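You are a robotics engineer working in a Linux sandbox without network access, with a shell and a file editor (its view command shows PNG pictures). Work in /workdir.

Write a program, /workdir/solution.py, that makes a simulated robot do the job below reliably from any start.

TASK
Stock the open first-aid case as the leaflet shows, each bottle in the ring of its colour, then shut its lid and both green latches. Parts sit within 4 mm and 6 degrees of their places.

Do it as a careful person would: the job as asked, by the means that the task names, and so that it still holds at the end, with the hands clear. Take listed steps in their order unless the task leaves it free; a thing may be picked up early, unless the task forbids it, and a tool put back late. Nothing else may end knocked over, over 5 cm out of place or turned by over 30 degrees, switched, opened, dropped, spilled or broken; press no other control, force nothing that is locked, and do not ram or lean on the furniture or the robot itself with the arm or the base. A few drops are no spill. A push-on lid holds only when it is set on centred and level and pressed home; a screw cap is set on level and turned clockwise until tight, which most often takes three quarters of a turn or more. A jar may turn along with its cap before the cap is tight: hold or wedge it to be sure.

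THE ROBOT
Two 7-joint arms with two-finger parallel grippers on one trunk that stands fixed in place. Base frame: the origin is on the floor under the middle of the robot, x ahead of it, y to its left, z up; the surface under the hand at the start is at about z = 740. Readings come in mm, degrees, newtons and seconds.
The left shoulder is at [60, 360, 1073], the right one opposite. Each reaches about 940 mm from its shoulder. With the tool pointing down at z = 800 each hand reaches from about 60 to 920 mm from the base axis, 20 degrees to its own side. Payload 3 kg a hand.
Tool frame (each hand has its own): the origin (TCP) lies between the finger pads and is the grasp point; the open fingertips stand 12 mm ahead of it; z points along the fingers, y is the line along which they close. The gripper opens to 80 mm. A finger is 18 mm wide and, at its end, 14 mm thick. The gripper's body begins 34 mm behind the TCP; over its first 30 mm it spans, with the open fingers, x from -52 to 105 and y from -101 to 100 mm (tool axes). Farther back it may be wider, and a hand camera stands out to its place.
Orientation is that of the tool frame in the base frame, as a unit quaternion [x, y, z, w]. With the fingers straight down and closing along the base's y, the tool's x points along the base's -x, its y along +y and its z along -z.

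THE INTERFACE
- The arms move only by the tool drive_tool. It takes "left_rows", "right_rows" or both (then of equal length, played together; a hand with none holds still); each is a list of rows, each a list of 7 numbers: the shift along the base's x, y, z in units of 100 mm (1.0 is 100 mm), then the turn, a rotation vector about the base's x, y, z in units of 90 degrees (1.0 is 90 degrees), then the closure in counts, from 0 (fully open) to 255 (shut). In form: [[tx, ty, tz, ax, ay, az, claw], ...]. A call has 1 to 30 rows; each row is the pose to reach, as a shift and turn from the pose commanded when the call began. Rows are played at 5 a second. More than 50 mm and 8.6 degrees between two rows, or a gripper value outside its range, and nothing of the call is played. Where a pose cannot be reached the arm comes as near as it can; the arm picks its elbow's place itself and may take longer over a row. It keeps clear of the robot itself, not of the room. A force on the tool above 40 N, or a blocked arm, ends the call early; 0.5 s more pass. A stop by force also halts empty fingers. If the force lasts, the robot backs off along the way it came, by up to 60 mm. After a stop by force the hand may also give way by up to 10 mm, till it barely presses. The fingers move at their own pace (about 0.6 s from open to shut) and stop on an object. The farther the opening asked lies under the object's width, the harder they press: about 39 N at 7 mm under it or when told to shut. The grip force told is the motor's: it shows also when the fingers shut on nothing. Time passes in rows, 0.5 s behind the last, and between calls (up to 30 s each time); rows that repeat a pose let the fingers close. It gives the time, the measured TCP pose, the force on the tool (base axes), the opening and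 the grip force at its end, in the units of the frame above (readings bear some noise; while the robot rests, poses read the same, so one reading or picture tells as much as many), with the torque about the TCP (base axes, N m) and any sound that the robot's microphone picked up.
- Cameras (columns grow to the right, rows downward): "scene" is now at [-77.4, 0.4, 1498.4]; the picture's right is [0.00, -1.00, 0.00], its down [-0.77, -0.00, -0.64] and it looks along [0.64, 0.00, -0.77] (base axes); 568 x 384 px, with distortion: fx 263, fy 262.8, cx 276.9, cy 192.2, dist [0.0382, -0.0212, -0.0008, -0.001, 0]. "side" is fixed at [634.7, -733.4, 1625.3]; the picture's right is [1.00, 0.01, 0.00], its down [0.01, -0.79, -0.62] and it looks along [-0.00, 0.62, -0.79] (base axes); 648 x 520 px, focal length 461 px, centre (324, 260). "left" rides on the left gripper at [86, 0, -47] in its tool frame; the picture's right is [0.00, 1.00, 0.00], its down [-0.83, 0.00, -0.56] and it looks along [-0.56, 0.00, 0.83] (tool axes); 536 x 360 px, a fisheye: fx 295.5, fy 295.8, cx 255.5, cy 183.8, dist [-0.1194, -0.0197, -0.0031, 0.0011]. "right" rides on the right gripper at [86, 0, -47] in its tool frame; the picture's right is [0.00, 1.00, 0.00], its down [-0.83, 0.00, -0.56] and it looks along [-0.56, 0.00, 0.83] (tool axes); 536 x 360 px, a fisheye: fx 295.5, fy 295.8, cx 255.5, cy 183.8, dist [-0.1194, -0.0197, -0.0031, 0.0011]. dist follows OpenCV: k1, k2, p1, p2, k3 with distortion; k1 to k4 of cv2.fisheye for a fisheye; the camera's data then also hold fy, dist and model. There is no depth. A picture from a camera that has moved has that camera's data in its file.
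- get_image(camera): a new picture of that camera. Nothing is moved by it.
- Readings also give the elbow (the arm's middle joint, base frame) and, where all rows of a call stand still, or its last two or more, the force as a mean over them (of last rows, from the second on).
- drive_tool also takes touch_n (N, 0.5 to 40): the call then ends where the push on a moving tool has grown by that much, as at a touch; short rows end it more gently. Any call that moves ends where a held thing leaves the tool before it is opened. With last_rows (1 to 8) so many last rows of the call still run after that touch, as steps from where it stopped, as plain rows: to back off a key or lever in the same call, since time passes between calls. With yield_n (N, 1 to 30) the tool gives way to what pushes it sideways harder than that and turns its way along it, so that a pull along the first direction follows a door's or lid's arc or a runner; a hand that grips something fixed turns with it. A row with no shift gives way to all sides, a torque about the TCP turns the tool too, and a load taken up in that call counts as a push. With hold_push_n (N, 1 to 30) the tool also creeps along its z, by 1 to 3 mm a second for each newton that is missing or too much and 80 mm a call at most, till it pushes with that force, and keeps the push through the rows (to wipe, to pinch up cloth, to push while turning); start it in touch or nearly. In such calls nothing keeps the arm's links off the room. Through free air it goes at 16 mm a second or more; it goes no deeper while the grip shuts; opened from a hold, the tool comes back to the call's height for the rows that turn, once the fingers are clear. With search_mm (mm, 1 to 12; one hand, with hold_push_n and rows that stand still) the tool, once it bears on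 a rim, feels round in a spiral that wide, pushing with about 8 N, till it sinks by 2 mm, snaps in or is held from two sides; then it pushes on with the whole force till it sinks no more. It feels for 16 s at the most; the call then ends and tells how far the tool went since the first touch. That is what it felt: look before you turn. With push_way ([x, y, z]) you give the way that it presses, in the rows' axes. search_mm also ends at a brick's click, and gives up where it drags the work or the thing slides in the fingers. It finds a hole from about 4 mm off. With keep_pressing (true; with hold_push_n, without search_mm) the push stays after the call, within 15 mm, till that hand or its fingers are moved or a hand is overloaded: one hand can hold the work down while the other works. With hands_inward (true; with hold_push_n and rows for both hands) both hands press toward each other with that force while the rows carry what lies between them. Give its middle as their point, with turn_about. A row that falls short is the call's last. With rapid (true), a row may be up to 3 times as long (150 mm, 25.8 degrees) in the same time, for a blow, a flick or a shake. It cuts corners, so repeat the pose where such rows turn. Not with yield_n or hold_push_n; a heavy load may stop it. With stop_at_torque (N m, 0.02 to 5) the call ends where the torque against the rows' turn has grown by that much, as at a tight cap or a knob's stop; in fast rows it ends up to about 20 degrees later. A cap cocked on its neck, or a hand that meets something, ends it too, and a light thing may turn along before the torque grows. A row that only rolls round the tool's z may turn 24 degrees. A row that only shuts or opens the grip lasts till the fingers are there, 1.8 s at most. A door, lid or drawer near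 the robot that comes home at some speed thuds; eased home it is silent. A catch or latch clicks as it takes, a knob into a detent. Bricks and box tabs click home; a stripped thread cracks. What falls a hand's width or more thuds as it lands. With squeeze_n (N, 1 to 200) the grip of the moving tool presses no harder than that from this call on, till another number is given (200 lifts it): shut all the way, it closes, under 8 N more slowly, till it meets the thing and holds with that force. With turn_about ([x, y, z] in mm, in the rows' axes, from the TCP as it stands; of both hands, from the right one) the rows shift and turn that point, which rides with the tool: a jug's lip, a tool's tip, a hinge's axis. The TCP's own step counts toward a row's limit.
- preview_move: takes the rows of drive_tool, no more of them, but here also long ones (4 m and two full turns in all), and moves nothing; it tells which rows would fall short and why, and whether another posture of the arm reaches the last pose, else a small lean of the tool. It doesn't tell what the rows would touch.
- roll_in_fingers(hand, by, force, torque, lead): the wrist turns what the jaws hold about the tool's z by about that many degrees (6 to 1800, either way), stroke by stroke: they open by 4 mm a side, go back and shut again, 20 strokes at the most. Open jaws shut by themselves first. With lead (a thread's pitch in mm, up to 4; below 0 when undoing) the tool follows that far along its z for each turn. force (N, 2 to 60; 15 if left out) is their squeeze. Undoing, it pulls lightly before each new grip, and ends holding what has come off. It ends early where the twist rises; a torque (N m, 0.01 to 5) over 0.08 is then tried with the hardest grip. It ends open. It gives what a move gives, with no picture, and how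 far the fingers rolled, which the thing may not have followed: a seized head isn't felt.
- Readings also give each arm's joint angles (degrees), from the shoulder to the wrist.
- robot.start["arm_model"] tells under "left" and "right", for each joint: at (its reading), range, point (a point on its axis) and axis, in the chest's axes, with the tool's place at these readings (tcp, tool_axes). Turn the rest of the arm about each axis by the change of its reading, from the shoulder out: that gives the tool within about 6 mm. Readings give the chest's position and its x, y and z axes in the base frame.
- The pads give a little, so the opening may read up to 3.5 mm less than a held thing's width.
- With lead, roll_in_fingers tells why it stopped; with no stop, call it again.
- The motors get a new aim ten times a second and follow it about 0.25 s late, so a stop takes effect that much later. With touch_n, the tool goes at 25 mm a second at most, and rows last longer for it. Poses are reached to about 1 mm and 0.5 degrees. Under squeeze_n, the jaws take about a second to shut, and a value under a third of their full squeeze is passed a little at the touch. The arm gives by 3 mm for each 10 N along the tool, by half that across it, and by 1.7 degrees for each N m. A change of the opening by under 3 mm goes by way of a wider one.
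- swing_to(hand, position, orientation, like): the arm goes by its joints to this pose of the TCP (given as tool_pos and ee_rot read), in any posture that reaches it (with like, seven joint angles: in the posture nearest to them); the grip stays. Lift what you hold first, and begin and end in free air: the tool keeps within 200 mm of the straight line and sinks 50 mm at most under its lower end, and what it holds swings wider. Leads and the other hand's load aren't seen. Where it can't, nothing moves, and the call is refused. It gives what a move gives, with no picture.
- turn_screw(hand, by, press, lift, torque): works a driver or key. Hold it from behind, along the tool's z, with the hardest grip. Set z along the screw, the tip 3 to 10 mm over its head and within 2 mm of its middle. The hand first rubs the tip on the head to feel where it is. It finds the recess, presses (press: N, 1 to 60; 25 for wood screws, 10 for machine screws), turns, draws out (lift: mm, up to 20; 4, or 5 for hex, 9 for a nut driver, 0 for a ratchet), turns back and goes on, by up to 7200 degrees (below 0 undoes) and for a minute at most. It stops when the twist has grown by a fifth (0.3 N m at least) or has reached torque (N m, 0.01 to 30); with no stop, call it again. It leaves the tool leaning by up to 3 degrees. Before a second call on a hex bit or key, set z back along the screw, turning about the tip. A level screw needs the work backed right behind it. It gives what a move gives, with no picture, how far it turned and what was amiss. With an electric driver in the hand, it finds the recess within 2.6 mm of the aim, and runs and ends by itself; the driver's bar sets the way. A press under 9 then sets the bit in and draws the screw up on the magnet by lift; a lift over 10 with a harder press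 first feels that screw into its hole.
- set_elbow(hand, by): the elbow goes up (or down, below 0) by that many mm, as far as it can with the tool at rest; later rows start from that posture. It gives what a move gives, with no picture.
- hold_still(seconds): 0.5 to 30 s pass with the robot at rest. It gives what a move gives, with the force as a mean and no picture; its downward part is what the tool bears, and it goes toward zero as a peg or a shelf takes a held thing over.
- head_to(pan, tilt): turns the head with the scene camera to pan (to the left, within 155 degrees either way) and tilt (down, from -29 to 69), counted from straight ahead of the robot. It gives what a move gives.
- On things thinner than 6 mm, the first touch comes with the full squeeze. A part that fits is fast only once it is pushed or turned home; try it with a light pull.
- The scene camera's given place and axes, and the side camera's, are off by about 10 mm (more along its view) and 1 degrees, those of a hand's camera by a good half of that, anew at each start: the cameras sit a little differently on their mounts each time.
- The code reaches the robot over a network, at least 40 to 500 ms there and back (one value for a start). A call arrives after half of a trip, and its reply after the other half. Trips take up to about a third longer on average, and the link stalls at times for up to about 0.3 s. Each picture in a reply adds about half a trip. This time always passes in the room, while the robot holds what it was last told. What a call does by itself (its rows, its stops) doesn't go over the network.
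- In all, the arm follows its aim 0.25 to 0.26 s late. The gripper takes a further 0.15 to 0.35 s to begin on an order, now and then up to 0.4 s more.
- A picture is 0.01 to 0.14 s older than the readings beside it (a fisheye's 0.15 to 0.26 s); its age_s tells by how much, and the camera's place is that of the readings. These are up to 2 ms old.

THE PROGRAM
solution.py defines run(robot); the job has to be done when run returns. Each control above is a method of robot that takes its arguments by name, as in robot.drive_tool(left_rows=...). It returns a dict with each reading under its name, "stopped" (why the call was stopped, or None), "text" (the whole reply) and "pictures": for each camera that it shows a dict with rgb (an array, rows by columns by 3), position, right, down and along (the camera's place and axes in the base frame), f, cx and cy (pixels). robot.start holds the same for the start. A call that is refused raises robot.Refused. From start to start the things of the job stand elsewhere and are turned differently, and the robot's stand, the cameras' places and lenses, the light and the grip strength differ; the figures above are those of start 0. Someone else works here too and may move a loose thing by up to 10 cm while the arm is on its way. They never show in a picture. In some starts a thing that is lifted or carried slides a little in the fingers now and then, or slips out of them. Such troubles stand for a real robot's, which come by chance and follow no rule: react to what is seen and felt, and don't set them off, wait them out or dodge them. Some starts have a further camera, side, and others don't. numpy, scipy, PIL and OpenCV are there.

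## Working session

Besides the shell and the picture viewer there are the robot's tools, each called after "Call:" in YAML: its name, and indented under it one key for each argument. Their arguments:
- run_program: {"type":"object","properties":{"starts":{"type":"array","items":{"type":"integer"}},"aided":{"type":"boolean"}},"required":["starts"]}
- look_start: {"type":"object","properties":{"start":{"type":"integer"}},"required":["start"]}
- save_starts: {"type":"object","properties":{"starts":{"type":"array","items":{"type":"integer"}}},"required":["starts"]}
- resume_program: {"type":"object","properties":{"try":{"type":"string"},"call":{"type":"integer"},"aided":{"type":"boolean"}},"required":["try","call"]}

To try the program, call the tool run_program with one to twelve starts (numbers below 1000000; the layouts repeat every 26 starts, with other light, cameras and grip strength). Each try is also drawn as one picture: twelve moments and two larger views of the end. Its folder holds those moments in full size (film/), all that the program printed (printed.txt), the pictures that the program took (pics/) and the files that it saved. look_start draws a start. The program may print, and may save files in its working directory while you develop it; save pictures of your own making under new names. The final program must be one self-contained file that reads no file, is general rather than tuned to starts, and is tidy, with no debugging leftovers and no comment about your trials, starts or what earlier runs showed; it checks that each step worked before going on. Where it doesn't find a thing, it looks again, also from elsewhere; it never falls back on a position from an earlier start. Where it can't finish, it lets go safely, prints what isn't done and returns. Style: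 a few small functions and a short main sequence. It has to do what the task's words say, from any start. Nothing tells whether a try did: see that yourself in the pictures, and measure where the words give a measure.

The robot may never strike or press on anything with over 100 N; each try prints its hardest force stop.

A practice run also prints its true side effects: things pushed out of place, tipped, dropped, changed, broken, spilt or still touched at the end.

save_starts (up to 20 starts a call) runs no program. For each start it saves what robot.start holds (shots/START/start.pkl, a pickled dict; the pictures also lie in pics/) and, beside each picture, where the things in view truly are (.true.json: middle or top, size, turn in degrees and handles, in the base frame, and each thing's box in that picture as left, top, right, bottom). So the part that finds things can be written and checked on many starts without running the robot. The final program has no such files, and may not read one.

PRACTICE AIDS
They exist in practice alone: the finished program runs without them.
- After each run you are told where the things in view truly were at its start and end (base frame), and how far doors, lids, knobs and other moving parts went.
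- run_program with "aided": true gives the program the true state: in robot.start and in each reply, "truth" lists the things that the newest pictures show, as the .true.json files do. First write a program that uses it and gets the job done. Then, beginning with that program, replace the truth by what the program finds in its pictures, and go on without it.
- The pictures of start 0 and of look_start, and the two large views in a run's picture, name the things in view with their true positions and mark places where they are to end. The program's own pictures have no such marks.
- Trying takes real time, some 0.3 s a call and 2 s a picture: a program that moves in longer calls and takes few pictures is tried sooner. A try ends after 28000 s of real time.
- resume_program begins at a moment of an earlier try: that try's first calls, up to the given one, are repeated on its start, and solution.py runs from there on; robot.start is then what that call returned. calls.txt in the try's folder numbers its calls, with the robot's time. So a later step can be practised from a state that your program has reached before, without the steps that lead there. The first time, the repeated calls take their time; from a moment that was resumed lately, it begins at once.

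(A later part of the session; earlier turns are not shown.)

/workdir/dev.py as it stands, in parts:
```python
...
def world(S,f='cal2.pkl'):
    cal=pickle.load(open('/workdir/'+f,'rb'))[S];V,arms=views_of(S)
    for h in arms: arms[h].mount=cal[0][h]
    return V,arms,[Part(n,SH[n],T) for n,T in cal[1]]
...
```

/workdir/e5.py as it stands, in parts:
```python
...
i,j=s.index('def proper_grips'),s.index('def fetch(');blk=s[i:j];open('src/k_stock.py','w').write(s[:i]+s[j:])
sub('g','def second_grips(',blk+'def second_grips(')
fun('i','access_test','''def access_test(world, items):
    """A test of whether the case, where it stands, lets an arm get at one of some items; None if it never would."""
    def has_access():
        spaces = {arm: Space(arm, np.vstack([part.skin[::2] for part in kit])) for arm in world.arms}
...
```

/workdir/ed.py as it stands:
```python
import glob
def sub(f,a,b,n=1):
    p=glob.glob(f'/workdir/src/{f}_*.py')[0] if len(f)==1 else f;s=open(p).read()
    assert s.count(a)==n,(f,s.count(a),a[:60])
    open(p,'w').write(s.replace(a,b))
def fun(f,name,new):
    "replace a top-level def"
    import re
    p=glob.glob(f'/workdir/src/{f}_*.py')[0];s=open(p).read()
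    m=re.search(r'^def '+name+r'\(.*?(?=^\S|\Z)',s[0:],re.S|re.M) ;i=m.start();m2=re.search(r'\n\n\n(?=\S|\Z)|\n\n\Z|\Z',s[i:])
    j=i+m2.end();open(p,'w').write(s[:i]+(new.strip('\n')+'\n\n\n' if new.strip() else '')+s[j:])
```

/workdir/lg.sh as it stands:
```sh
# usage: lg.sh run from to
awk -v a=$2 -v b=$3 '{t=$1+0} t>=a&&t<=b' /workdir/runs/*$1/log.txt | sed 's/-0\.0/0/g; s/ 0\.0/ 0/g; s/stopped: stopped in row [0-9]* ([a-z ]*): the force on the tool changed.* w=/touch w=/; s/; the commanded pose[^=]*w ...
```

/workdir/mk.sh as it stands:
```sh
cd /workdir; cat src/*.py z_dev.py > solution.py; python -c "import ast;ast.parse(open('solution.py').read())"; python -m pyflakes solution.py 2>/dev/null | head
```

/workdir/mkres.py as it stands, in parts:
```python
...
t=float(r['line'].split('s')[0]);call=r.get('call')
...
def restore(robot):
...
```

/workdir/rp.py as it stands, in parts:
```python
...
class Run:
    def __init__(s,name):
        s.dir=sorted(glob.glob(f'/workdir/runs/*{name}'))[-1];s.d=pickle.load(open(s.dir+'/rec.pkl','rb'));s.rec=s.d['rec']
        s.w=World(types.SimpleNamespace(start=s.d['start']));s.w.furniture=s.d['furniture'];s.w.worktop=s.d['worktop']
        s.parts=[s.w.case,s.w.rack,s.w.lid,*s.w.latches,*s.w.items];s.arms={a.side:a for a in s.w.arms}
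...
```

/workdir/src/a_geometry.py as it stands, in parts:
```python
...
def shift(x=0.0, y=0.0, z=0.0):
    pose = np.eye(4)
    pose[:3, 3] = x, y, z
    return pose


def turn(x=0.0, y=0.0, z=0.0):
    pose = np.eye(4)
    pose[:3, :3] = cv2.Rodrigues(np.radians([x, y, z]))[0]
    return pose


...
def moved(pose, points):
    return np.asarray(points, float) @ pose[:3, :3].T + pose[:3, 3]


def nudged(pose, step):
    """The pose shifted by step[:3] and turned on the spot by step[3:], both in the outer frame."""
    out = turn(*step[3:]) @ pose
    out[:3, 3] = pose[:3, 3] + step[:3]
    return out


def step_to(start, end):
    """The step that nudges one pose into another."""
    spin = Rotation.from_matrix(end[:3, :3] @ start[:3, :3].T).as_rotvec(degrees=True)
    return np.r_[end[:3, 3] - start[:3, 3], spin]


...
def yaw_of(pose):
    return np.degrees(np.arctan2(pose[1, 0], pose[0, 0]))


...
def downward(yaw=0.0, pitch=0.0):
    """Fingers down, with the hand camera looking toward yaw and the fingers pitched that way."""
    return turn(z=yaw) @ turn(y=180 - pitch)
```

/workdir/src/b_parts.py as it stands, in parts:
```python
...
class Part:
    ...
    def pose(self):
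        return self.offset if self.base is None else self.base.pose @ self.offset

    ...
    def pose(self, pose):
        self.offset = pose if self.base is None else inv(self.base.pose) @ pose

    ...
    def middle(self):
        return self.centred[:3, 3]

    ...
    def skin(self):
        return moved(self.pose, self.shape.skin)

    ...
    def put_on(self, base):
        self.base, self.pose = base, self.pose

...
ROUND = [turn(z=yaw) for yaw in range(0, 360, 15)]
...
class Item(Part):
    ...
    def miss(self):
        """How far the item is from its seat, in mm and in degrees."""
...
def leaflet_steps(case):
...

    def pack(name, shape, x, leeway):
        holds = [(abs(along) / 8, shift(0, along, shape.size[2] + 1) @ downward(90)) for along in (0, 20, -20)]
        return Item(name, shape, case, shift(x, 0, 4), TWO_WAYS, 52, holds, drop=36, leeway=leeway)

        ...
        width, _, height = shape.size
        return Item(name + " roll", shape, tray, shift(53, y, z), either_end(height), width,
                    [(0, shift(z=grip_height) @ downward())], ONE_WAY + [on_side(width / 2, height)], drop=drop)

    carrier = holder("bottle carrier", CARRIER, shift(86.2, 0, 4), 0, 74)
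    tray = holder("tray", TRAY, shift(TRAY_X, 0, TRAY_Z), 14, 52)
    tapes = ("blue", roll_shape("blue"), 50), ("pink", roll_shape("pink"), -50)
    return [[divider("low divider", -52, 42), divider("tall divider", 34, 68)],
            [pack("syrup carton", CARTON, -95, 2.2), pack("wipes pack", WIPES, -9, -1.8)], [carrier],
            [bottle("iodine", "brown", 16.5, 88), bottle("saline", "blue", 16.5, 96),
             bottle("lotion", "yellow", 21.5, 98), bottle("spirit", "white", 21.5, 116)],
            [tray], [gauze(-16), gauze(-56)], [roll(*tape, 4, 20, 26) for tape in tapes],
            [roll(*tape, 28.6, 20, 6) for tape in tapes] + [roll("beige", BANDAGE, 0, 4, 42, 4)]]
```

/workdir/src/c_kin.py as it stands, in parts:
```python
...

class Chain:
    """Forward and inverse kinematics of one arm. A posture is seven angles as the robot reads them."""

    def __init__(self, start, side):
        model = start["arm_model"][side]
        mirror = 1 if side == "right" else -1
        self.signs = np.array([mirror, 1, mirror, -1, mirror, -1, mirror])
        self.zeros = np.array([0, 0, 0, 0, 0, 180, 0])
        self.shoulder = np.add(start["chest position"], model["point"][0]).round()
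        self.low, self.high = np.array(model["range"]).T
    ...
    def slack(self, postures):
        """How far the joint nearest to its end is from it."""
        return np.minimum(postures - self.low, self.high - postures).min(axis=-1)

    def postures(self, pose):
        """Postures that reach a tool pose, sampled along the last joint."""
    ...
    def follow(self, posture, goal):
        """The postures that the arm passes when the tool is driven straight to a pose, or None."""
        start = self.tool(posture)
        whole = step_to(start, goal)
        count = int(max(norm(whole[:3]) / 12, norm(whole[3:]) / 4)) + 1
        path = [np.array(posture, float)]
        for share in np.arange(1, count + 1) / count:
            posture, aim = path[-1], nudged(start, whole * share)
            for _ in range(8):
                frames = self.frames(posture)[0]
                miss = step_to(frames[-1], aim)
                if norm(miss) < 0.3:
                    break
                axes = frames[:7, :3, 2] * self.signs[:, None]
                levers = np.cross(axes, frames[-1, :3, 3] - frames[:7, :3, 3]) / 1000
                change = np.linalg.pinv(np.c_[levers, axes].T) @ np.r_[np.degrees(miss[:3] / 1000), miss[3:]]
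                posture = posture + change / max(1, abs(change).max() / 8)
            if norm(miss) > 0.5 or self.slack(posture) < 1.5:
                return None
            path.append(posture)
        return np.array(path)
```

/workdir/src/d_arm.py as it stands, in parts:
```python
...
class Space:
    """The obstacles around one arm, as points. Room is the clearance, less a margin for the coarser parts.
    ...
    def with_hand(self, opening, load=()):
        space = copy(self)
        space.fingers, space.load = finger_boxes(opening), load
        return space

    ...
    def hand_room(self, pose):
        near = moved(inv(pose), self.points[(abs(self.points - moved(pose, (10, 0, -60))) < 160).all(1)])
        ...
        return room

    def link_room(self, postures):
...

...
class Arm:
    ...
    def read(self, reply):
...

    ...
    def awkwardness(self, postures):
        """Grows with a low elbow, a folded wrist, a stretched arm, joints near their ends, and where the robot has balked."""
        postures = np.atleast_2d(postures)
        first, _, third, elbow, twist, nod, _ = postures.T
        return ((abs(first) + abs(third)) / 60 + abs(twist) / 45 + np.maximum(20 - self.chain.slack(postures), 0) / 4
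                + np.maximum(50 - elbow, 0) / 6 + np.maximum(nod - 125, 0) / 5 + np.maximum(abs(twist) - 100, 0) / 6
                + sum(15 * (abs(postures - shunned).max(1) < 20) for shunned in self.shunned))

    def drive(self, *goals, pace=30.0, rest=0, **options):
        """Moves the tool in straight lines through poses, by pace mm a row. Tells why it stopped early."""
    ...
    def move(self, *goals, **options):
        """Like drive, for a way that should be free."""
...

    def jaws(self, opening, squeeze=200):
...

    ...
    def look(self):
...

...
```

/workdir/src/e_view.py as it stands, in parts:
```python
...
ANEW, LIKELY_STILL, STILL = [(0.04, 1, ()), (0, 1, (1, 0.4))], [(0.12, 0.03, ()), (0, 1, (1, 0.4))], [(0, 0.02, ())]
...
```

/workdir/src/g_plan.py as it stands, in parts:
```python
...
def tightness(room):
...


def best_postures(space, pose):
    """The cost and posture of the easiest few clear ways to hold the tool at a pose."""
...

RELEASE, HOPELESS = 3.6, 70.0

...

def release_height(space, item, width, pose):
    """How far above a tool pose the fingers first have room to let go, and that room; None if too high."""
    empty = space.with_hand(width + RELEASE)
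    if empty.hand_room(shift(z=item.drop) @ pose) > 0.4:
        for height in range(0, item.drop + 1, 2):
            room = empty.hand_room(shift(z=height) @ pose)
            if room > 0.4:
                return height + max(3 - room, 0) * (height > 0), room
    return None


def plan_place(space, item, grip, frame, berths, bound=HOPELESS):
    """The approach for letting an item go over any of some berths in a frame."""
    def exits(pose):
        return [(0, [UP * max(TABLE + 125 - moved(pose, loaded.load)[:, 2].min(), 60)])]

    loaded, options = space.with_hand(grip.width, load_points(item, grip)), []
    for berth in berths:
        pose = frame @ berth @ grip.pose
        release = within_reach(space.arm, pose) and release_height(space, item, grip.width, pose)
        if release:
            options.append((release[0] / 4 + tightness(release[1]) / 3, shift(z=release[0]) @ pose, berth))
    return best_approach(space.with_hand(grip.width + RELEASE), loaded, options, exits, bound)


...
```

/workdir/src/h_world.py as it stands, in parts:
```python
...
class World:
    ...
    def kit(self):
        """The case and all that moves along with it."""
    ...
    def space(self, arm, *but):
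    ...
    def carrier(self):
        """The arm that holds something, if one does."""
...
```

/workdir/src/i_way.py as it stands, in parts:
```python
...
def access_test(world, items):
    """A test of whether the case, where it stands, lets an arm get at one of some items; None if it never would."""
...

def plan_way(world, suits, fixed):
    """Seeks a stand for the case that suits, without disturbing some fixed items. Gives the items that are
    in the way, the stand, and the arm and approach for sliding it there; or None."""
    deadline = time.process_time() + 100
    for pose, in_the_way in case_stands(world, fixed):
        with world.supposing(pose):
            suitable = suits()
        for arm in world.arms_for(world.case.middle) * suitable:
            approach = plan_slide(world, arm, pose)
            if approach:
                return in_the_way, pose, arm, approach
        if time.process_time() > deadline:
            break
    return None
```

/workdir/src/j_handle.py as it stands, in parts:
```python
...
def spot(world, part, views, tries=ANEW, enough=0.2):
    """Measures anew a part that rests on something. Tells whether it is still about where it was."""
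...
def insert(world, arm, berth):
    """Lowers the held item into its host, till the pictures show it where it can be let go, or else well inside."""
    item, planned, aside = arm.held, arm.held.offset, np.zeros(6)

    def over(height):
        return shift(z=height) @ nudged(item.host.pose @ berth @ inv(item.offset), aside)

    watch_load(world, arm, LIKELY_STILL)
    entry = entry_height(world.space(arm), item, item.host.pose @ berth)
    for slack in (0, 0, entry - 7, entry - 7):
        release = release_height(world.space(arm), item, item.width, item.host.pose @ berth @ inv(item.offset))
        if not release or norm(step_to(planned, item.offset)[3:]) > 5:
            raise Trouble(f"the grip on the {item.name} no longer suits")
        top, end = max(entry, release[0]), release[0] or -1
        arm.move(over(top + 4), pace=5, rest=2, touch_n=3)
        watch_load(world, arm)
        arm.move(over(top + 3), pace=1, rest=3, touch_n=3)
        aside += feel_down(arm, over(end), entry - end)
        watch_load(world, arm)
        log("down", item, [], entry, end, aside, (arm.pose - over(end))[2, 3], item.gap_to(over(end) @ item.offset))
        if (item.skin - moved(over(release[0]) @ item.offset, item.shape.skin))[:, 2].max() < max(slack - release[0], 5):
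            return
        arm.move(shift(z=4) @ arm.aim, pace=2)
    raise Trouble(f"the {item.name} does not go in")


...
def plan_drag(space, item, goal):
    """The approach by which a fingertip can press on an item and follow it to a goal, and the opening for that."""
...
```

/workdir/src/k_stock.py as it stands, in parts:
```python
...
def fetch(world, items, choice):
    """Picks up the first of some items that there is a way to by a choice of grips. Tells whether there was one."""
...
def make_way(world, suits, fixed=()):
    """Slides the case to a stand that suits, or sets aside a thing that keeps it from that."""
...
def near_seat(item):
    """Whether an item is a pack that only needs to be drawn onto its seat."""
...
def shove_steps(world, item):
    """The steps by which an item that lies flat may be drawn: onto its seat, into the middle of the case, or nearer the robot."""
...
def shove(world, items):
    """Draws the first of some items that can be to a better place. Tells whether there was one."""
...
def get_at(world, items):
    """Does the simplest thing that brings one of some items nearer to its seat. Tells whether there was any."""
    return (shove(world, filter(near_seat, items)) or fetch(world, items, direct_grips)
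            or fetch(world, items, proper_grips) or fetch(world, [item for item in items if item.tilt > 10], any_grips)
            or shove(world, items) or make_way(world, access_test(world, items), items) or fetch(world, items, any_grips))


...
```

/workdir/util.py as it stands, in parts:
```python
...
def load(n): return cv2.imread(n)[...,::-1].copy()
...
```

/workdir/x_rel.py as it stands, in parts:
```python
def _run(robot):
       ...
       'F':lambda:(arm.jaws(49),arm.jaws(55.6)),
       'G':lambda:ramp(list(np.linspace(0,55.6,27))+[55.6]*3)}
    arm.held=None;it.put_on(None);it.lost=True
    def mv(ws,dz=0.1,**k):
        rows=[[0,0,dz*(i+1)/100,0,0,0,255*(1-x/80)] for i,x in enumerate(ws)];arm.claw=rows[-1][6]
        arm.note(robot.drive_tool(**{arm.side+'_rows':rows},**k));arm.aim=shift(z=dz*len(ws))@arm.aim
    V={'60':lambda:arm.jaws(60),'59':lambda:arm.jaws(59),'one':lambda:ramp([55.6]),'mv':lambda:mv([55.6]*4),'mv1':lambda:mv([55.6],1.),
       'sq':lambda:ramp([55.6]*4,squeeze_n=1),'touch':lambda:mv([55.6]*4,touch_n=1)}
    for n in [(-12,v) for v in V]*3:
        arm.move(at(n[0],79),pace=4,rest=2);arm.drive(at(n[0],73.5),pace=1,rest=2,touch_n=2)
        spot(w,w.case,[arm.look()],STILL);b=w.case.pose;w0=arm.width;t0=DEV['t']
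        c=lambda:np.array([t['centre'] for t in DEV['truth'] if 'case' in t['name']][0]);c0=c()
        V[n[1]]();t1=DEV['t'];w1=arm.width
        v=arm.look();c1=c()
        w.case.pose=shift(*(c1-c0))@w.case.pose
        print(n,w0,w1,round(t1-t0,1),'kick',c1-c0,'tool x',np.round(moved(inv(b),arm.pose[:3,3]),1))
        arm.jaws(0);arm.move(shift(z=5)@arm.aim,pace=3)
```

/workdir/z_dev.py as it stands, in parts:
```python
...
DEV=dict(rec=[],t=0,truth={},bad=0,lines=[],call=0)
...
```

Call:
resume_program:
  try: "029_start56"
  call: 246
  aided: true

```text
start 56: the program ran to its end; ended at 709 s after 191 calls; force stops 0; side effects: fa carton is still touched; picture: runs/032_start56/film.png
truly, at the start (base frame, mm): first-aid case middle [629.0, 44.0, 780.0], turned 84.0 degrees; low divider middle [703.0, 298.0, 767.0], turned -81.0 degrees; tall divider middle [752.0, 306.0, 780.0], turned -81.0 degrees; chest syrup carton middle [630.0, 566.0, 760.0], turned 102.0 degrees; blue wipes pack middle [727.0, 443.0, 754.0], turned 108.0 degrees; spirit bottle middle [883.0, -384.0, 798.0], turned 156.0 degrees; lotion bottle middle [711.0, -332.0, 789.0], turned 4.0 degrees; saline bottle middle [875.0, -306.0, 788.0], turned -58.0 degrees; iodine bottle middle [807.0, -306.0, 784.0], turned -46.0 degrees; bottle carrier middle [887.0, -97.0, 784.0], turned 15.0 degrees; sleeved gauze bandage middle [499.0, -186.0, 754.0], turned 174.0 degrees; sleeved gauze bandage middle [591.0, -189.0, 754.0], turned -179.0 degrees; pink strapping roll middle [769.0, -150.0, 752.0], turned 134.0 degrees; pink strapping roll middle [632.0, -396.0, 752.0], turned -172.0 degrees; blue strapping roll middle [547.0, -350.0, 752.0], turned -150.0 degrees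; blue strapping roll middle [738.0, -253.0, 752.0], turned 162.0 degrees
truly, at the end (base frame, mm): first-aid case middle [638.0, 107.0, 780.0], turned 88.0 degrees; low divider middle [638.0, 55.0, 765.0], turned 178.0 degrees; tall divider middle [642.0, 141.0, 778.0], turned 178.0 degrees; chest syrup carton middle [638.0, 96.0, 797.0], turned -97.0 degrees; blue wipes pack middle [640.0, 83.0, 758.0], turned 88.0 degrees; spirit bottle middle [883.0, -384.0, 798.0], turned 156.0 degrees; lotion bottle middle [711.0, -332.0, 789.0], turned 4.0 degrees; saline bottle middle [875.0, -306.0, 788.0], turned -58.0 degrees; iodine bottle middle [807.0, -306.0, 784.0], turned -46.0 degrees; bottle carrier middle [887.0, -97.0, 784.0], turned 15.0 degrees; sleeved gauze bandage middle [499.0, -186.0, 754.0], turned 174.0 degrees; sleeved gauze bandage middle [591.0, -189.0, 754.0], turned -179.0 degrees; pink strapping roll middle [769.0, -150.0, 752.0], turned 134.0 degrees; pink strapping roll middle [632.0, -396.0, 752.0], turned -172.0 degrees; blue strapping roll middle [547.0, -350.0, 752.0], turned -150.0 degrees; blue strapping roll middle [738.0, -253.0, 752.0], turned 162.0 degrees
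(-12, '60') 50.6 59.8 2.1 kick [1. 5. 0.] tool x [-11.5   1.1  74. ]
(-12, '59') 50.7 58.5 2.1 kick [0. 0. 0.] tool x [-12.5   0.9  73.8]
(-12, 'one') 50.6 55.4 1.4 kick [1. 3. 0.] tool x [-12.    0.6  74.9]
(-12, 'mv') 50.7 55.6 2.1 kick [0. 4. 0.] tool x [-11.5   1.4  74.9]
(-12, 'mv1') 50.5 55.5 1.5 kick [1. 5. 0.] tool x [-11.    0.8  76.2]
(-12, 'sq') 50.2 55.5 2.7 kick [0. 4. 0.] tool x [-11.9  -0.2  76.4]
(-12, 'touch') 50.6 55.7 2.1 kick [1. 4. 0.] tool x [-13.    0.8  76.2]
(-12, '60') 50.5 59.4 2.1 kick [0. 3. 0.] tool x [-12.1   0.4  76.3]
(-12, '59') 50.6 59.4 2.6 kick [0. 2. 0.] tool x [-13.1   0.8  76.4]
(-12, 'one') 50.5 55.5 1.7 kick [1. 3. 0.] tool x [-13.    1.   76.3]
(-12, 'mv') 50.6 55.8 2.0 kick [0. 2. 0.] tool x [-13.7  -0.1  77.8]
(-12, 'mv1') 50.7 55.6 1.6 kick [0. 3. 0.] tool x [-12.9   1.1  78.7]
(-12, 'sq') 50.7 55.6 2.0 kick [0. 0. 0.] tool x [-13.1   1.4  79.1]
(-12, 'touch') 50.6 55.5 2.0 kick [1. 2. 0.] tool x [-13.    1.1  78.2]
(-12, '60') 50.4 60.4 1.9 kick [0. 2. 0.] tool x [-13.4   1.3  78.4]
(-12, '59') 50.3 59.4 1.8 kick [0. 2. 0.] tool x [-13.2   0.7  78.5]
(-12, 'one') 50.6 55.5 1.5 kick [0. 2. 0.] tool x [-13.    2.4  79. ]
(-12, 'mv') 50.5 55.7 2.1 kick [1. 4. 0.] tool x [-12.4   1.1  80.6]
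(-12, 'mv1') 49.9 55.0 1.5 kick [0. 4. 0.] tool x [-11.9   0.9  81.6]
(-12, 'sq') 50.1 55.1 2.0 kick [1. 5. 0.] tool x [-11.   -0.3  81.8]
(-12, 'touch') 50.3 54.9 2.0 kick [0. 0. 0.] tool x [-12.    1.6  81.9]
END 709 real 386 cpu 2 open: ['syrup carton', 'wipes pack', 'bottle carrier']
```

```bash
cd /workdir && python - <<'E'
s=open('x_rel.py').read()
s=s.replace("    for n in [(-12,v) for v in V]*3:","    for n in [(-11.5,v) for v in ((45,200),(49,200),(50,200),(0,4),(30,200),(48,6))]*3+[(-11.5,(0,200))]:")
s=s.replace("V[n[1]]();","arm.jaws(55.6,DEV.get('sq',200));").replace("arm.jaws(0);arm.move(shift(z=5)@arm.aim,pace=3)","arm.jaws(*n[1]);DEV['sq']=n[1][1];print('  next grip',n[1],end=' ');arm.drive(shift(z=3)@arm.aim,pace=3)").replace("print(n,w0","print(w0")
open('x_rel.py','w').write(s)
E
python mkres.py 029_start56 67 x_rel.py
```

```text
call 246
```

Call:
resume_program:
  try: "029_start56"
  call: 246
  aided: true

```text
start 56: the program ran to its end; ended at 698 s after 173 calls; force stops 0; side effects: fa carton is still touched; picture: runs/033_start56/film.png
truly, at the start (base frame, mm): first-aid case middle [629.0, 44.0, 780.0], turned 84.0 degrees; low divider middle [703.0, 298.0, 767.0], turned -81.0 degrees; tall divider middle [752.0, 306.0, 780.0], turned -81.0 degrees; chest syrup carton middle [630.0, 566.0, 760.0], turned 102.0 degrees; blue wipes pack middle [727.0, 443.0, 754.0], turned 108.0 degrees; spirit bottle middle [883.0, -384.0, 798.0], turned 156.0 degrees; lotion bottle middle [711.0, -332.0, 789.0], turned 4.0 degrees; saline bottle middle [875.0, -306.0, 788.0], turned -58.0 degrees; iodine bottle middle [807.0, -306.0, 784.0], turned -46.0 degrees; bottle carrier middle [887.0, -97.0, 784.0], turned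 15.0 degrees; sleeved gauze bandage middle [499.0, -186.0, 754.0], turned 174.0 degrees; sleeved gauze bandage middle [591.0, -189.0, 754.0], turned -179.0 degrees; pink strapping roll middle [769.0, -150.0, 752.0], turned 134.0 degrees; pink strapping roll middle [632.0, -396.0, 752.0], turned -172.0 degrees; blue strapping roll middle [547.0, -350.0, 752.0], turned -150.0 degrees; blue strapping roll middle [738.0, -253.0, 752.0], turned 162.0 degrees
truly, at the end (base frame, mm): first-aid case middle [638.0, 103.0, 780.0], turned 88.0 degrees; low divider middle [638.0, 51.0, 765.0], turned 178.0 degrees; tall divider middle [641.0, 137.0, 778.0], turned 178.0 degrees; chest syrup carton middle [638.0, 94.0, 796.0], turned -96.0 degrees; blue wipes pack middle [638.0, 78.0, 758.0], turned 88.0 degrees; spirit bottle middle [883.0, -384.0, 798.0], turned 156.0 degrees; lotion bottle middle [711.0, -332.0, 789.0], turned 4.0 degrees; saline bottle middle [875.0, -306.0, 788.0], turned -58.0 degrees; iodine bottle middle [807.0, -306.0, 784.0], turned -46.0 degrees; bottle carrier middle [887.0, -97.0, 784.0], turned 15.0 degrees; sleeved gauze bandage middle [499.0, -186.0, 754.0], turned 174.0 degrees; sleeved gauze bandage middle [591.0, -189.0, 754.0], turned -179.0 degrees; pink strapping roll middle [769.0, -150.0, 752.0], turned 134.0 degrees; pink strapping roll middle [632.0, -396.0, 752.0], turned -172.0 degrees; blue strapping roll middle [547.0, -350.0, 752.0], turned -150.0 degrees; blue strapping roll middle [738.0, -253.0, 752.0], turned 162.0 degrees
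50.6 55.8 2.2 kick [1. 5. 0.] tool x [-11.1   0.7  74.1]
  next grip (45, 200) 51.0 56.0 2.0 kick [1. 6. 0.] tool x [-11.5   0.5  74.3]
  next grip (49, 200) 51.5 55.5 2.0 kick [0. 0. 0.] tool x [-11.9  -0.1  74.2]
  next grip (50, 200) 51.6 55.6 1.7 kick [0. 2. 0.] tool x [-12.    0.1  74.4]
  next grip (0, 4) 51.8 55.8 1.7 kick [0. 3. 0.] tool x [-11.1   1.   74.6]
  next grip (30, 200) 50.3 55.6 2.2 kick [1. 4. 0.] tool x [-11.2   0.3  74.8]
  next grip (48, 6) 51.7 55.6 1.6 kick [0. 0. 0.] tool x [-12.    0.6  74.9]
  next grip (45, 200) 50.8 55.9 1.9 kick [1. 5. 0.] tool x [-11.1  -0.   74.7]
  next grip (49, 200) 51.5 55.4 2.1 kick [0. 0. 0.] tool x [-10.6  -0.1  75. ]
  next grip (50, 200) 51.3 55.5 1.6 kick [0. 0. 0.] tool x [-11.6   0.2  74.9]
  next grip (0, 4) 51.9 55.9 1.7 kick [0. 0. 0.] tool x [-11.1   0.6  74.6]
  next grip (30, 200) 50.4 55.7 1.8 kick [0. 5. 0.] tool x [-10.6   0.5  74.8]
  next grip (48, 6) 51.5 55.6 1.6 kick [0. 0. 0.] tool x [-11.2   0.1  74.9]
  next grip (45, 200) 51.0 55.9 2.1 kick [1. 6. 0.] tool x [-10.6  -0.1  74.9]
  next grip (49, 200) 51.5 55.2 2.0 kick [0. 1. 0.] tool x [-10.3   0.3  75.1]
  next grip (50, 200) 51.3 55.6 1.7 kick [1. 6. 0.] tool x [-10.4   0.5  74.8]
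  next grip (0, 4) 51.9 56.6 2.6 kick [1. 8. 0.] tool x [-9.8  1.6 75.1]
  next grip (30, 200) 50.6 55.3 2.1 kick [0. 2. 0.] tool x [-9.   0.5 75.4]
  next grip (48, 6) 51.4 55.6 1.6 kick [1. 2. 0.] tool x [-9.1  1.1 75.2]
  next grip (0, 200) END 698 real 399 cpu 2 open: ['syrup carton', 'wipes pack', 'bottle carrier']
```

```bash
cd /workdir && cat > x_rel.py <<'E'
def _run(robot):
    w=restore(robot);arm=w.carrier();it=arm.held
    rel=inv(w.case.pose)@arm.aim
    def at(x,z):
        T=rel.copy();T[0,3]=x;T[2,3]=z;return w.case.pose@T
    arm.move(at(rel[0,3],110),pace=8);arm.move(at(-12,110),pace=8)
    V={'X':[(0,6),(48,6),(55.6,6)],'Y':[(42,200),(46,200),(49.2,200),(55.6,200)],'F':[(49,200),(55.6,200)],'W':[(48,6),(55.6,6)],'U':[(46,200),(46,3),(55.6,3)]}
    arm.held=None;it.put_on(None);it.lost=True
    c=lambda:np.array([t['centre'] for t in DEV['truth'] if 'case' in t['name']][0])
    for n in 'XYFWU'*4:
        arm.drive(at(-11.5,79),pace=4,rest=2);arm.drive(at(-11.5,73.5),pace=1,rest=2,touch_n=2)
        spot(w,w.case,[arm.look()],STILL);b=w.case.pose;out=[];c00=c()
        for st in V[n]:
            c0=c();arm.jaws(*st);v=arm.look();out.append((arm.width,round(norm(c()-c0))))
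        w.case.pose=shift(*(c()-c00))@w.case.pose
        print(n,out,'x %.1f'%moved(inv(b),arm.pose[:3,3])[0])
        arm.jaws(0);arm.drive(shift(z=3)@arm.aim,pace=3)
E
python mkres.py 029_start56 67 x_rel.py
```

```text
call 246
```

Call:
resume_program:
  try: "029_start56"
  call: 246
  aided: true

```text
start 56: the program ran to its end; ended at 804 s after 290 calls; force stops 0; side effects: fa carton is still touched; picture: runs/034_start56/film.png
truly, at the start (base frame, mm): first-aid case middle [629.0, 44.0, 780.0], turned 84.0 degrees; low divider middle [703.0, 298.0, 767.0], turned -81.0 degrees; tall divider middle [752.0, 306.0, 780.0], turned -81.0 degrees; chest syrup carton middle [630.0, 566.0, 760.0], turned 102.0 degrees; blue wipes pack middle [727.0, 443.0, 754.0], turned 108.0 degrees; spirit bottle middle [883.0, -384.0, 798.0], turned 156.0 degrees; lotion bottle middle [711.0, -332.0, 789.0], turned 4.0 degrees; saline bottle middle [875.0, -306.0, 788.0], turned -58.0 degrees; iodine bottle middle [807.0, -306.0, 784.0], turned -46.0 degrees; bottle carrier middle [887.0, -97.0, 784.0], turned 15.0 degrees; sleeved gauze bandage middle [499.0, -186.0, 754.0], turned 174.0 degrees; sleeved gauze bandage middle [591.0, -189.0, 754.0], turned -179.0 degrees; pink strapping roll middle [769.0, -150.0, 752.0], turned 134.0 degrees; pink strapping roll middle [632.0, -396.0, 752.0], turned -172.0 degrees; blue strapping roll middle [547.0, -350.0, 752.0], turned -150.0 degrees; blue strapping roll middle [738.0, -253.0, 752.0], turned 162.0 degrees
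truly, at the end (base frame, mm): first-aid case middle [642.0, 130.0, 780.0], turned 90.0 degrees; low divider middle [643.0, 78.0, 765.0], turned 180.0 degrees; tall divider middle [644.0, 164.0, 778.0], turned 180.0 degrees; chest syrup carton middle [642.0, 115.0, 795.0], turned -96.0 degrees; blue wipes pack middle [643.0, 105.0, 758.0], turned 90.0 degrees; spirit bottle middle [883.0, -384.0, 798.0], turned 156.0 degrees; lotion bottle middle [711.0, -332.0, 789.0], turned 4.0 degrees; saline bottle middle [875.0, -306.0, 788.0], turned -58.0 degrees; iodine bottle middle [807.0, -306.0, 784.0], turned -46.0 degrees; bottle carrier middle [887.0, -97.0, 784.0], turned 15.0 degrees; sleeved gauze bandage middle [499.0, -186.0, 754.0], turned 174.0 degrees; sleeved gauze bandage middle [591.0, -189.0, 754.0], turned -179.0 degrees; pink strapping roll middle [769.0, -150.0, 752.0], turned 134.0 degrees; pink strapping roll middle [632.0, -396.0, 752.0], turned -172.0 degrees; blue strapping roll middle [547.0, -350.0, 752.0], turned -150.0 degrees; blue strapping roll middle [738.0, -253.0, 752.0], turned 162.0 degrees
X [(51.9, 0), (51.9, 0), (57.8, 5)] x -10.8
Y [(50.8, 0), (51.1, 0), (51.4, 0), (55.4, 5)] x -11.8
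F [(51.6, 0), (55.7, 4)] x -11.4
W [(51.8, 0), (55.6, 0)] x -11.2
U [(51.1, 0), (51.8, 0), (56.0, 6)] x -11.0
X [(51.6, 0), (51.6, 0), (55.5, 2)] x -11.2
Y [(50.4, 0), (50.9, 0), (51.3, 0), (55.2, 6)] x -11.6
F [(51.7, 0), (55.3, 6)] x -11.2
W [(51.8, 0), (58.5, 7)] x -11.6
U [(51.0, 0), (51.7, 0), (55.3, 7)] x -11.6
X [(51.2, 0), (51.2, 0), (59.8, 7)] x -10.8
Y [(50.7, 0), (50.9, 0), (51.4, 0), (55.5, 0)] x -12.6
F [(51.4, 0), (55.6, 6)] x -12.6
W [(51.4, 0), (55.6, 5)] x -11.1
U [(50.8, 0), (51.9, 0), (55.7, 1)] x -11.0
X [(51.5, 0), (51.5, 0), (55.3, 1)] x -11.8
Y [(50.7, 0), (51.1, 0), (51.5, 0), (55.3, 0)] x -11.2
F [(51.5, 0), (55.4, 6)] x -11.0
W [(51.3, 0), (55.5, 5)] x -11.9
U [(50.8, 0), (51.6, 0), (55.0, 5)] x -11.3
END 804 real 631 cpu 2 open: ['syrup carton', 'wipes pack', 'bottle carrier']
```

```bash
cd /workdir; cat > t15.py <<'E'
from rp import *
from collections import defaultdict
K=defaultdict(list)
for d in sorted(glob.glob('runs/'+sys.argv[1]+'*')):
    R=pickle.load(open(d+'/rec.pkl','rb'))['rec']
    for k,r in enumerate(R[:-3]):
        if r['tag']=='down' and 'insp' in [x['tag'] for x in R[k+1:k+4]]:
            s=0 if r['bases'][r['idx']]=='left' else 1
            j=k+1+[x['tag'] for x in R[k+1:k+4]].index('insp')
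            import re
            m=re.findall(r'\[([^\]]*)\]',R[j]['line'])[1].split()
            end=float(re.search(r' \d+ ([-\d.]+) \[',r['line'])[1])
            K[r['idx'],r['line'].split()[3]].append(f"{end:.0f}/{R[k+1]['arms'][s][2]-r['arms'][s][2]:.0f}/k{norm((R[j]['poses'][0]-r['poses'][0])[:3,3]):.0f}/{m[0]}")
for k in sorted(K): print(k[1],' '.join(K[k]))
E
python t15.py 029
```

```text
low 3/15/k0/0.9 3/15/k0/0.6 9/5/k0/1.8 -1/5/k4/3.4 -1/4/k1/0.7 3/5/k1/0.6 -1/5/k1/0.4 -1/5/k0/0.9 -1/4/k0/0.7 -1/5/k0/0.6 11/4/k0/0.1 3/15/k0/0.3 -1/4/k0/0.4
tall -1/15/k1/1.0 -1/15/k1/0.6 -1/15/k1/1.3 -1/14/k1/0.7 -1/15/k1/0.6 -1/14/k0/1.3 -1/14/k0/0.4 -1/15/k0/0.7 -1/15/k0/0.7 -1/15/k0/0.6 -1/15/k1/1.1 -1/14/k1/2.0
syrup 28/5/k5/6.1 26/5/k6/5.9 28/5/k4/6.2 28/4/k5/5.9 28/4/k5/6.1 26/5/k3/5.4 28/5/k5/5.8 28/5/k5/6.1 28/5/k6/6.6 23/5/k5/6.1 28/5/k1/2.7 28/5/k5/6.1
wipes 35/4/k1/1.8 37/4/k4/1.8 38/4/k5/6.2 35/4/k3/1.0 34/4/k4/1.8 36/4/k3/1.3 36/4/k0/1.1 38/4/k0/1.7 35/4/k4/2.3 36/4/k3/3.1 35/4/k5/1.7 38/4/k4/1.8
bottle -1/15/k1/0.5 -1/15/k0/0.6 -1/14/k0/0.1 -1/15/k0/0.7 -1/14/k0/0.8 -1/4/k1/0.9 -1/14/k0/0.9 -1/15/k0/0.2 -1/14/k0/0.5 -1/15/k0/0.6 -1/14/k0/0.1
iodine -1/15/k0/3.8 -1/15/k0/1.9 -1/15/k0/3.1 -1/15/k0/1.1 -1/15/k0/3.3 -1/15/k0/1.0 -1/15/k3/3.7 -1/15/k0/1.0 -1/15/k0/0.5 -1/15/k0/1.0 -1/15/k0/2.0 -1/15/k0/0.5 -1/15/k0/0.5 -1/15/k0/2.3 -1/5/k0/4.0 -1/15/k0/1.5
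saline -1/15/k0/0.2 -1/15/k0/0.7 -1/15/k0/0.3 -1/15/k0/1.5 -1/15/k0/0.2 -1/15/k0/0.2 -1/15/k0/1.3 -1/15/k0/1.6 -1/15/k0/0.6 -1/15/k0/0.6 -1/15/k0/2.2
lotion -1/15/k0/1.0 -1/15/k0/1.8 -1/15/k0/1.6 -1/16/k0/3.3 -1/15/k0/0.6 -1/15/k0/1.9 -1/15/k0/0.8 -1/15/k0/1.0 -1/15/k0/1.9 -1/15/k0/0.7 -1/15/k0/1.7 -1/15/k0/0.2
spirit -1/15/k0/1.3 -1/15/k0/0.7 -1/15/k0/0.9 -1/15/k1/1.8 -1/15/k0/0.1 -1/15/k0/0.8 -1/15/k0/2.2 -1/15/k0/1.2 -1/15/k0/0.4 -1/15/k0/1.1 -1/16/k0/0.4
tray -1/14/k1/0.2 -1/14/k1/0.1 -1/14/k1/0.1 -1/14/k2/0.1 -1/14/k1/0.3 -1/14/k1/0.4 -1/14/k1/0.3 -1/15/k1/0.0 -1/14/k0/0.2 -1/14/k1/0.3 -1/14/k1/0.1
gauze 8/15/k0/0.5 8/5/k0/0.2 9/4/k0/0.3 20/5/k0/1.3 11/5/k0/0.6 12/4/k0/0.6 11/5/k0/0.6 10/15/k0/0.3 11/5/k0/1.1 8/15/k0/1.2 12/5/k0/0.9
gauze 21/5/k0/0.1 19/5/k1/1.2 22/4/k1/0.8 21/15/k0/1.0 20/4/k0/0.4 20/4/k0/0.3 19/5/k0/0.3 23/5/k0/0.4 19/5/k2/0.6 19/5/k0/0.6 20/5/k6/0.6
blue 14/4/k0/0.4 24/8/k0/0.5 15/5/k1/0.5 14/8/k0/0.6 14/4/k0/0.2 14/8/k0/1.0 14/4/k0/0.5 14/9/k0/0.6 14/4/k0/0.5 14/4/k1/0.7 13/4/k1/0.4
pink 15/14/k0/0.1 15/14/k1/1.2 13/4/k1/0.6 14/4/k3/1.0 12/4/k4/0.6 12/4/k5/1.0 12/4/k3/1.2 15/15/k0/1.4 15/15/k0/0.3 15/15/k0/0.4 15/14/k0/0.7
blue -1/14/k0/0.8 -1/9/k0/0.4 -1/14/k0/0.9 -1/14/k0/0.5 -1/9/k0/0.6 -1/14/k0/0.9 -1/15/k0/0.4 -1/14/k0/0.2 -1/14/k0/0.3 -1/15/k0/1.2 -1/14/k0/0.6
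pink -1/15/k0/0.2 -1/15/k0/0.9 -1/14/k0/0.5 -1/15/k0/0.3 -1/14/k0/0.9 -1/15/k0/0.4 -1/15/k0/0.4 -1/14/k0/1.1 -1/14/k0/0.9 -1/14/k0/0.9 -1/14/k0/0.4
beige -1/15/k0/0.6 -1/15/k0/0.9 -1/14/k0/0.4 -1/15/k1/1.1 -1/15/k0/0.5 -1/15/k0/0.3 -1/15/k0/0.5 -1/15/k0/0.5 -1/15/k0/0.8 -1/15/k1/0.3 -1/15/k1/0.9
```

```bash
cd /workdir && cat > t16.py <<'E'
from rp import *
import dev;dev.log=lambda *a:None
R=Run('029_start56');w,it,V=R.at(75)
print(w.case.pose[:3,3],yaw_of(w.case.pose),w.lid_angle,it.miss(),near_seat(it),shove_steps(w,it))
step=shove_steps(w,it)[0];motion=nudged(it.centred,step)@inv(it.centred)
for arm in w.arms:
    sp=w.space(arm,it).with_hand(0)
    for y in (0,-25,-50):
      pt=moved(w.case.pose,(-14,y,it.shape.size[2]+4))
      print(arm.side,y,[round(sp.hand_room(shift(*pt)@shift(z=15)@turn(z=yaw_of(w.case.pose))@tw@downward()),1) for tw in ROUND])
    t=time.time();a,o=plan_drag(w.space(arm,it),it,motion@it.pose);print(bool(a),a.cost,o,time.time()-t)
print(it.shape.size)
E
python t16.py; sed -n 149,152p src/b_parts.py; grep -n "def supposing" -B2 -A22 src/h_world.py;  grep -n "def space" -A12 src/h_world.py; grep -n "def kit" -A8 src/h_world.py
```

```text
[632.57  45.02 740.22] 84.06824749552295 105.0 [5.19 1.96] True [array([1.33, 5.01, 0.  , 0.  , 0.  , 1.96])]
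left 0 [np.float64(-3.5), np.float64(-3.5), np.float64(-3.5), np.float64(1.0), np.float64(7.9), np.float64(7.9), np.float64(7.9), np.float64(7.9), np.float64(7.9), np.float64(3.9), np.float64(-3.5), np.float64(-3.5), np.float64(-3.5), np.float64(-3.5), np.float64(-3.5), np.float64(1.0), np.float64(3.3), np.float64(3.1), np.float64(3.1), np.float64(3.1), np.float64(3.1), np.float64(3.9), np.float64(-3.5), np.float64(-3.5)]
left -25 [np.float64(4.8), np.float64(4.8), np.float64(4.8), np.float64(4.8), np.float64(4.8), np.float64(7.9), np.float64(7.9), np.float64(7.9), np.float64(4.9), np.float64(4.9), np.float64(4.9), np.float64(4.8), np.float64(4.8), np.float64(4.8), np.float64(4.8), np.float64(4.8), np.float64(4.8), np.float64(7.9), np.float64(7.9), np.float64(7.9), np.float64(4.9), np.float64(4.9), np.float64(4.9), np.float64(4.8)]
left -50 [np.float64(3.9), np.float64(2.4), np.float64(2.5), np.float64(4.0), np.float64(4.9), np.float64(4.9), np.float64(7.9), np.float64(4.9), np.float64(4.9), np.float64(4.1), np.float64(2.7), np.float64(2.3), np.float64(3.9), np.float64(2.4), np.float64(2.5), np.float64(4.0), np.float64(4.9), np.float64(4.9), np.float64(7.9), np.float64(4.9), np.float64(4.9), np.float64(4.1), np.float64(2.7), np.float64(2.3)]
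False 70.0 0 12.588897228240967
right 0 [np.float64(-3.5), np.float64(-3.5), np.float64(-3.5), np.float64(1.0), np.float64(7.9), np.float64(7.9), np.float64(7.9), np.float64(7.9), np.float64(7.9), np.float64(3.9), np.float64(-3.5), np.float64(-3.5), np.float64(-3.5), np.float64(-3.5), np.float64(-3.5), np.float64(1.0), np.float64(4.3), np.float64(4.3), np.float64(4.3), np.float64(4.3), np.float64(4.4), np.float64(3.9), np.float64(-3.5), np.float64(-3.5)]
right -25 [np.float64(4.8), np.float64(4.8), np.float64(4.8), np.float64(4.8), np.float64(4.8), np.float64(7.9), np.float64(7.9), np.float64(7.9), np.float64(4.9), np.float64(4.9), np.float64(4.9), np.float64(4.8), np.float64(4.8), np.float64(4.8), np.float64(4.8), np.float64(4.8), np.float64(4.8), np.float64(6.4), np.float64(5.8), np.float64(5.9), np.float64(4.9), np.float64(4.9), np.float64(4.9), np.float64(4.8)]
right -50 [np.float64(3.9), np.float64(2.4), np.float64(2.5), np.float64(4.0), np.float64(4.9), np.float64(4.9), np.float64(7.9), np.float64(4.9), np.float64(4.9), np.float64(4.1), np.float64(2.7), np.float64(2.3), np.float64(3.9), np.float64(2.4), np.float64(2.5), np.float64(4.0), np.float64(4.9), np.float64(4.9), np.float64(7.9), np.float64(4.9), np.float64(4.9), np.float64(4.1), np.float64(2.7), np.float64(2.3)]
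False 70.0 0 9.204794883728027
[ 52.  122.4  28.9]
WIPES = Shape(block("blue", 0, 0, (0, 21.4), 25.5, 59.9, 3), block("blue", 0, 0, (21.4, 27), 26, 61.2, 4),
              block("white", 0, 0, (28.7, 28.9), 20.3, 45.3))


59-
60-    @contextmanager
61:    def supposing(self, pose, lid_angle=None):
62-        """For planning as if the case stood at another pose, or its lid at another angle."""
63-        actual, self.case.pose = (self.case.pose, self.lid_angle), pose
64-        self.set_lid(self.lid_angle if lid_angle is None else lid_angle, self.latch_angles)
65-        try:
66-            yield
67-        finally:
68-            self.case.pose = actual[0]
69-            self.set_lid(actual[1], self.latch_angles)
70-
71-    def space(self, arm, *but):
72-        parts = self.solids(arm.held, *but) + [self.lid] * (self.lid.offset is not None and self.lid not in but)
73-        return Space(arm, np.vstack([self.furniture] + [part.skin for part in parts]))
74-
75-    def on_table(self, spots, margin=0):
76-        return ((spots[..., :2] > self.worktop[0] + margin) & (spots[..., :2] < self.worktop[1] - margin)).all(-1)
77-
78-    def in_case(self, point, margin=0):
79-        return bool((abs(moved(inv(self.case.pose), point)[:2]) < np.add((138, 83), margin)).all())
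80-
81-    def carrier(self):
82-        """The arm that holds something, if one does."""
83-        return next((arm for arm in self.arms if arm.held), None)
71:    def space(self, arm, *but):
72-        parts = self.solids(arm.held, *but) + [self.lid] * (self.lid.offset is not None and self.lid not in but)
73-        return Space(arm, np.vstack([self.furniture] + [part.skin for part in parts]))
74-
75-    def on_table(self, spots, margin=0):
76-        return ((spots[..., :2] > self.worktop[0] + margin) & (spots[..., :2] < self.worktop[1] - margin)).all(-1)
77-
78-    def in_case(self, point, margin=0):
79-        return bool((abs(moved(inv(self.case.pose), point)[:2]) < np.add((138, 83), margin)).all())
80-
81-    def carrier(self):
82-        """The arm that holds something, if one does."""
83-        return next((arm for arm in self.arms if arm.held), None)
46:    def kit(self):
47-        """The case and all that moves along with it."""
48-        return [self.case, self.lid, *self.latches, *[item for item in self.items if isinstance(item.base, Part)]]
49-
50:    def kit_shape(self):
51-        """How the case and all that moves along with it look from above."""
52-        shape, inward, kit = copy(CASE), inv(self.case.pose), self.kit()
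53-        skin = np.vstack([part.skin for part in kit])
54-        bare = ~np.any([part.hides(self.case.middle + UP * 600, skin) for part in kit if part is not self.lid], axis=0)
55-        shape.skin = moved(inward, skin)[bare]
56-        shape.normals = np.vstack([part.shape.normals @ (inward @ part.pose)[:3, :3].T for part in kit])[bare]
57-        shape.colours = np.concatenate([part.shape.colours for part in kit])[bare]
58-        return shape
```

```bash
cd /workdir && rm -rf src_bak6 && cp -r src src_bak6 && python - <<'E'
from ed import *
sub('g','RELEASE, HOPELESS = 3.6, 70.0','RELEASE, OVERSHOOT, HOPELESS = 3.6, 19, 70.0')
fun('g','release_height','''
def release_height(space, item, width, pose):
    """How far above a tool pose the fingers first have room to let go, and the cost of that; None if too high.
    They overshoot as they open, so room for that is preferred."""
    for more, penalty in (OVERSHOOT, 0), (RELEASE, 6):
        empty = space.with_hand(width + more)
        if empty.hand_room(shift(z=item.drop) @ pose) > 0.4:
            for height in range(0, item.drop + 1, 2):
                room = empty.hand_room(shift(z=height) @ pose)
                if room > 0.4:
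                    return height + max(3 - room, 0) * (height > 0), penalty + height / 4 + tightness(room) / 3
    return None
''')
sub('g',"options.append((release[0] / 4 + tightness(release[1]) / 3, shift","options.append((release[1], shift")
sub('b',"def pack(name, shape, x, leeway):","def pack(name, shape, x):")
sub('b',"holds, drop=36, leeway=leeway)","holds, drop=54)")
sub('b',"-95, 2.2)","-95)");sub('b',"-9, -1.8)","-9)")
sub('i','''def plan_way(world''','''def top_test(world, items):
    """A test of whether an arm gets past the lid to touch one of some items in the case; None if there are none."""
    def has_access():
        points = np.vstack([part.skin[::2] for part in world.kit()])
        spaces = [Space(arm, points).with_hand(0) for arm in world.arms]
        poses = [shift(*item.middle[:2], item.skin[:, 2].max() + 17) @ twin @ downward() for item, twin in product(items, ROUND)]
        return any(space.link_room(posture[None])[0] > 12 for space, pose in product(spaces, poses)
                   if space.hand_room(pose) > 4 for _, posture in best_postures(space, pose))

    items = [item for item in items if item.base]
    return has_access if items and not has_access() else None


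def plan_way(world''')
sub('k',"""or shove(world, items) or make_way(world, access_test(world, items), items) or fetch(world, items, any_grips))""",
"""or shove(world, items) or make_way(world, access_test(world, items) or top_test(world, items), items)
            or fetch(world, items, any_grips))""")
E
cat > t16.py <<'E'
from rp import *
import dev;dev.log=lambda *a:None
R=Run('029_start56');w,it,V=R.at(75)
t=time.time();s=top_test(w,[it]);print(s,time.time()-t)
p=plan_way(w,s,[it]);print(time.time()-t,p and ([i.name for i in p[0]],step_to(w.case.pose,p[1])))
w.case.pose=p[1]
step=shove_steps(w,it)[0];motion=nudged(it.centred,step)@inv(it.centred)
for arm in w.arms:
    t=time.time();a,o=plan_drag(w.space(arm,it),it,motion@it.pose);print(bool(a),a.cost,o,time.time()-t)
E
python t16.py
```

```text
<function top_test.<locals>.has_access at 0x7f53289b80e0> 0.11509346961975098
2.461458921432495 ([], array([-40.,  40.,   0.,  -0.,   0., -20.]))
False 70.0 0 8.082999467849731
True 7.78308352112559 0 0.1390364170074463
```

```bash
cd /workdir && python - <<'E'
from ed import *
sub('c','''class Chain:
''','''def from_fork(postures):
    """How far the shoulder is from the posture at which the arm may go on either way."""
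    return np.hypot(postures[..., 1], (abs(postures[..., 2]) - 90) / 2)


class Chain:
''')
sub('c',"if norm(miss) > 0.5 or self.slack(posture) < 1.5:","if norm(miss) > 0.5 or self.slack(posture) < 1.5 or from_fork(posture) < min(13, from_fork(path[0]) - 2):")
sub('d',"""                + sum(15 * (abs""","""                + np.maximum(20 - from_fork(postures), 0) / 2 + sum(15 * (abs""")
E
sh lg.sh 029_start64 0 9999 170 | awk '/#31[0-9]|#32[0-9]|#33[0-5]/' | head -40
```

```text
1547s #310 spot case 0.56 [-0.1 -0.1 0 0 0 -0.1] err[0.0 0.7 0.2]
1556s #311 pinch case left 2.04 44.70 0.82
1581s #312 home case [-80.6 -115.0 87.8] 45.20
1602s #313 refused left [-17.4 -25.6 89.2 113.4 4.6 72.2 101.2] [-47.6 -37.8 115.9 99.4 13.3 68.6 99.0] it found no way there; nothing moved
1607s #314 refused left [-17.6 -25.8 89.4 113.4 4.7 72.2 101.3] [-47.6 -37.8 115.9 99.4 13.3 68.6 99.0] it found no way there; nothing moved
1617s #315 spot case 0.37 [-0.1 -1.1 0 0 0 -0.1] err[0.9 3.6 0.2]
1617s #316 lid case 1.34 00 [78.0 12.0]
1627s #317 TROUBLE case there is no clear way for the arm
1627s #318 TROUBLE case there is no clear way for the arm
1666s #319 latch case left 5.46 1 [-0.5 -0.1 -0.6 0.1 0 0.1]
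1671s #320 refused left [54.3 54.3 21.4 64.2 -23.9 104.3 -186.7] [80.3 49.0 -6.9 76.3 -11.3 91.9 -91.5] it found no way there; nothing moved
1671s #321 refused left [54.3 54.3 21.4 64.2 -23.9 104.3 -186.7] [80.7 48.0 -7.8 75.1 -12.1 93.8 -91.5] it found no way there; nothing moved
1675s #322 refused left [55.3 50.7 20.1 62.6 -22.2 108.8 -188.3] [80.8 45.9 -7.5 73.9 -11.7 97.0 -92.2] it found no way there; nothing moved
1675s #323 refused left [55.3 50.7 20.1 62.6 -22.2 108.8 -188.3] [66.9 44.6 12.0 75.0 -16.3 102.7 -47.7] it found no way there; nothing moved
1684s #324 refused left [45.8 53.7 45.4 73.5 -36.3 109.6 -35.7] [78.6 38.5 3.9 87.3 -10.5 96.6 92.9] it found no way there; nothing moved
1692s #325 refused left [35.4 81.2 90.7 70.3 -69.1 136.0 12.2] [44.0 68.9 61.8 72.6 -54.1 107.3 18.7] it found no way there; nothing moved
1700s #326 TROUBLE case there is no clear way for the arm
1707s #327 TROUBLE case there is no clear way for the arm
1715s #328 TROUBLE case there is no clear way for the arm
1723s #329 TROUBLE case there is no clear way for the arm
1731s #330 TROUBLE case there is no clear way for the arm
1739s #331 TROUBLE case there is no clear way for the arm
1748s #332 TROUBLE case there is no clear way for the arm
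1756s #333 TROUBLE case there is no clear way for the arm
1765s #334 TROUBLE case there is no clear way for the arm
1773s #335 TROUBLE case there is no clear way for the arm
```

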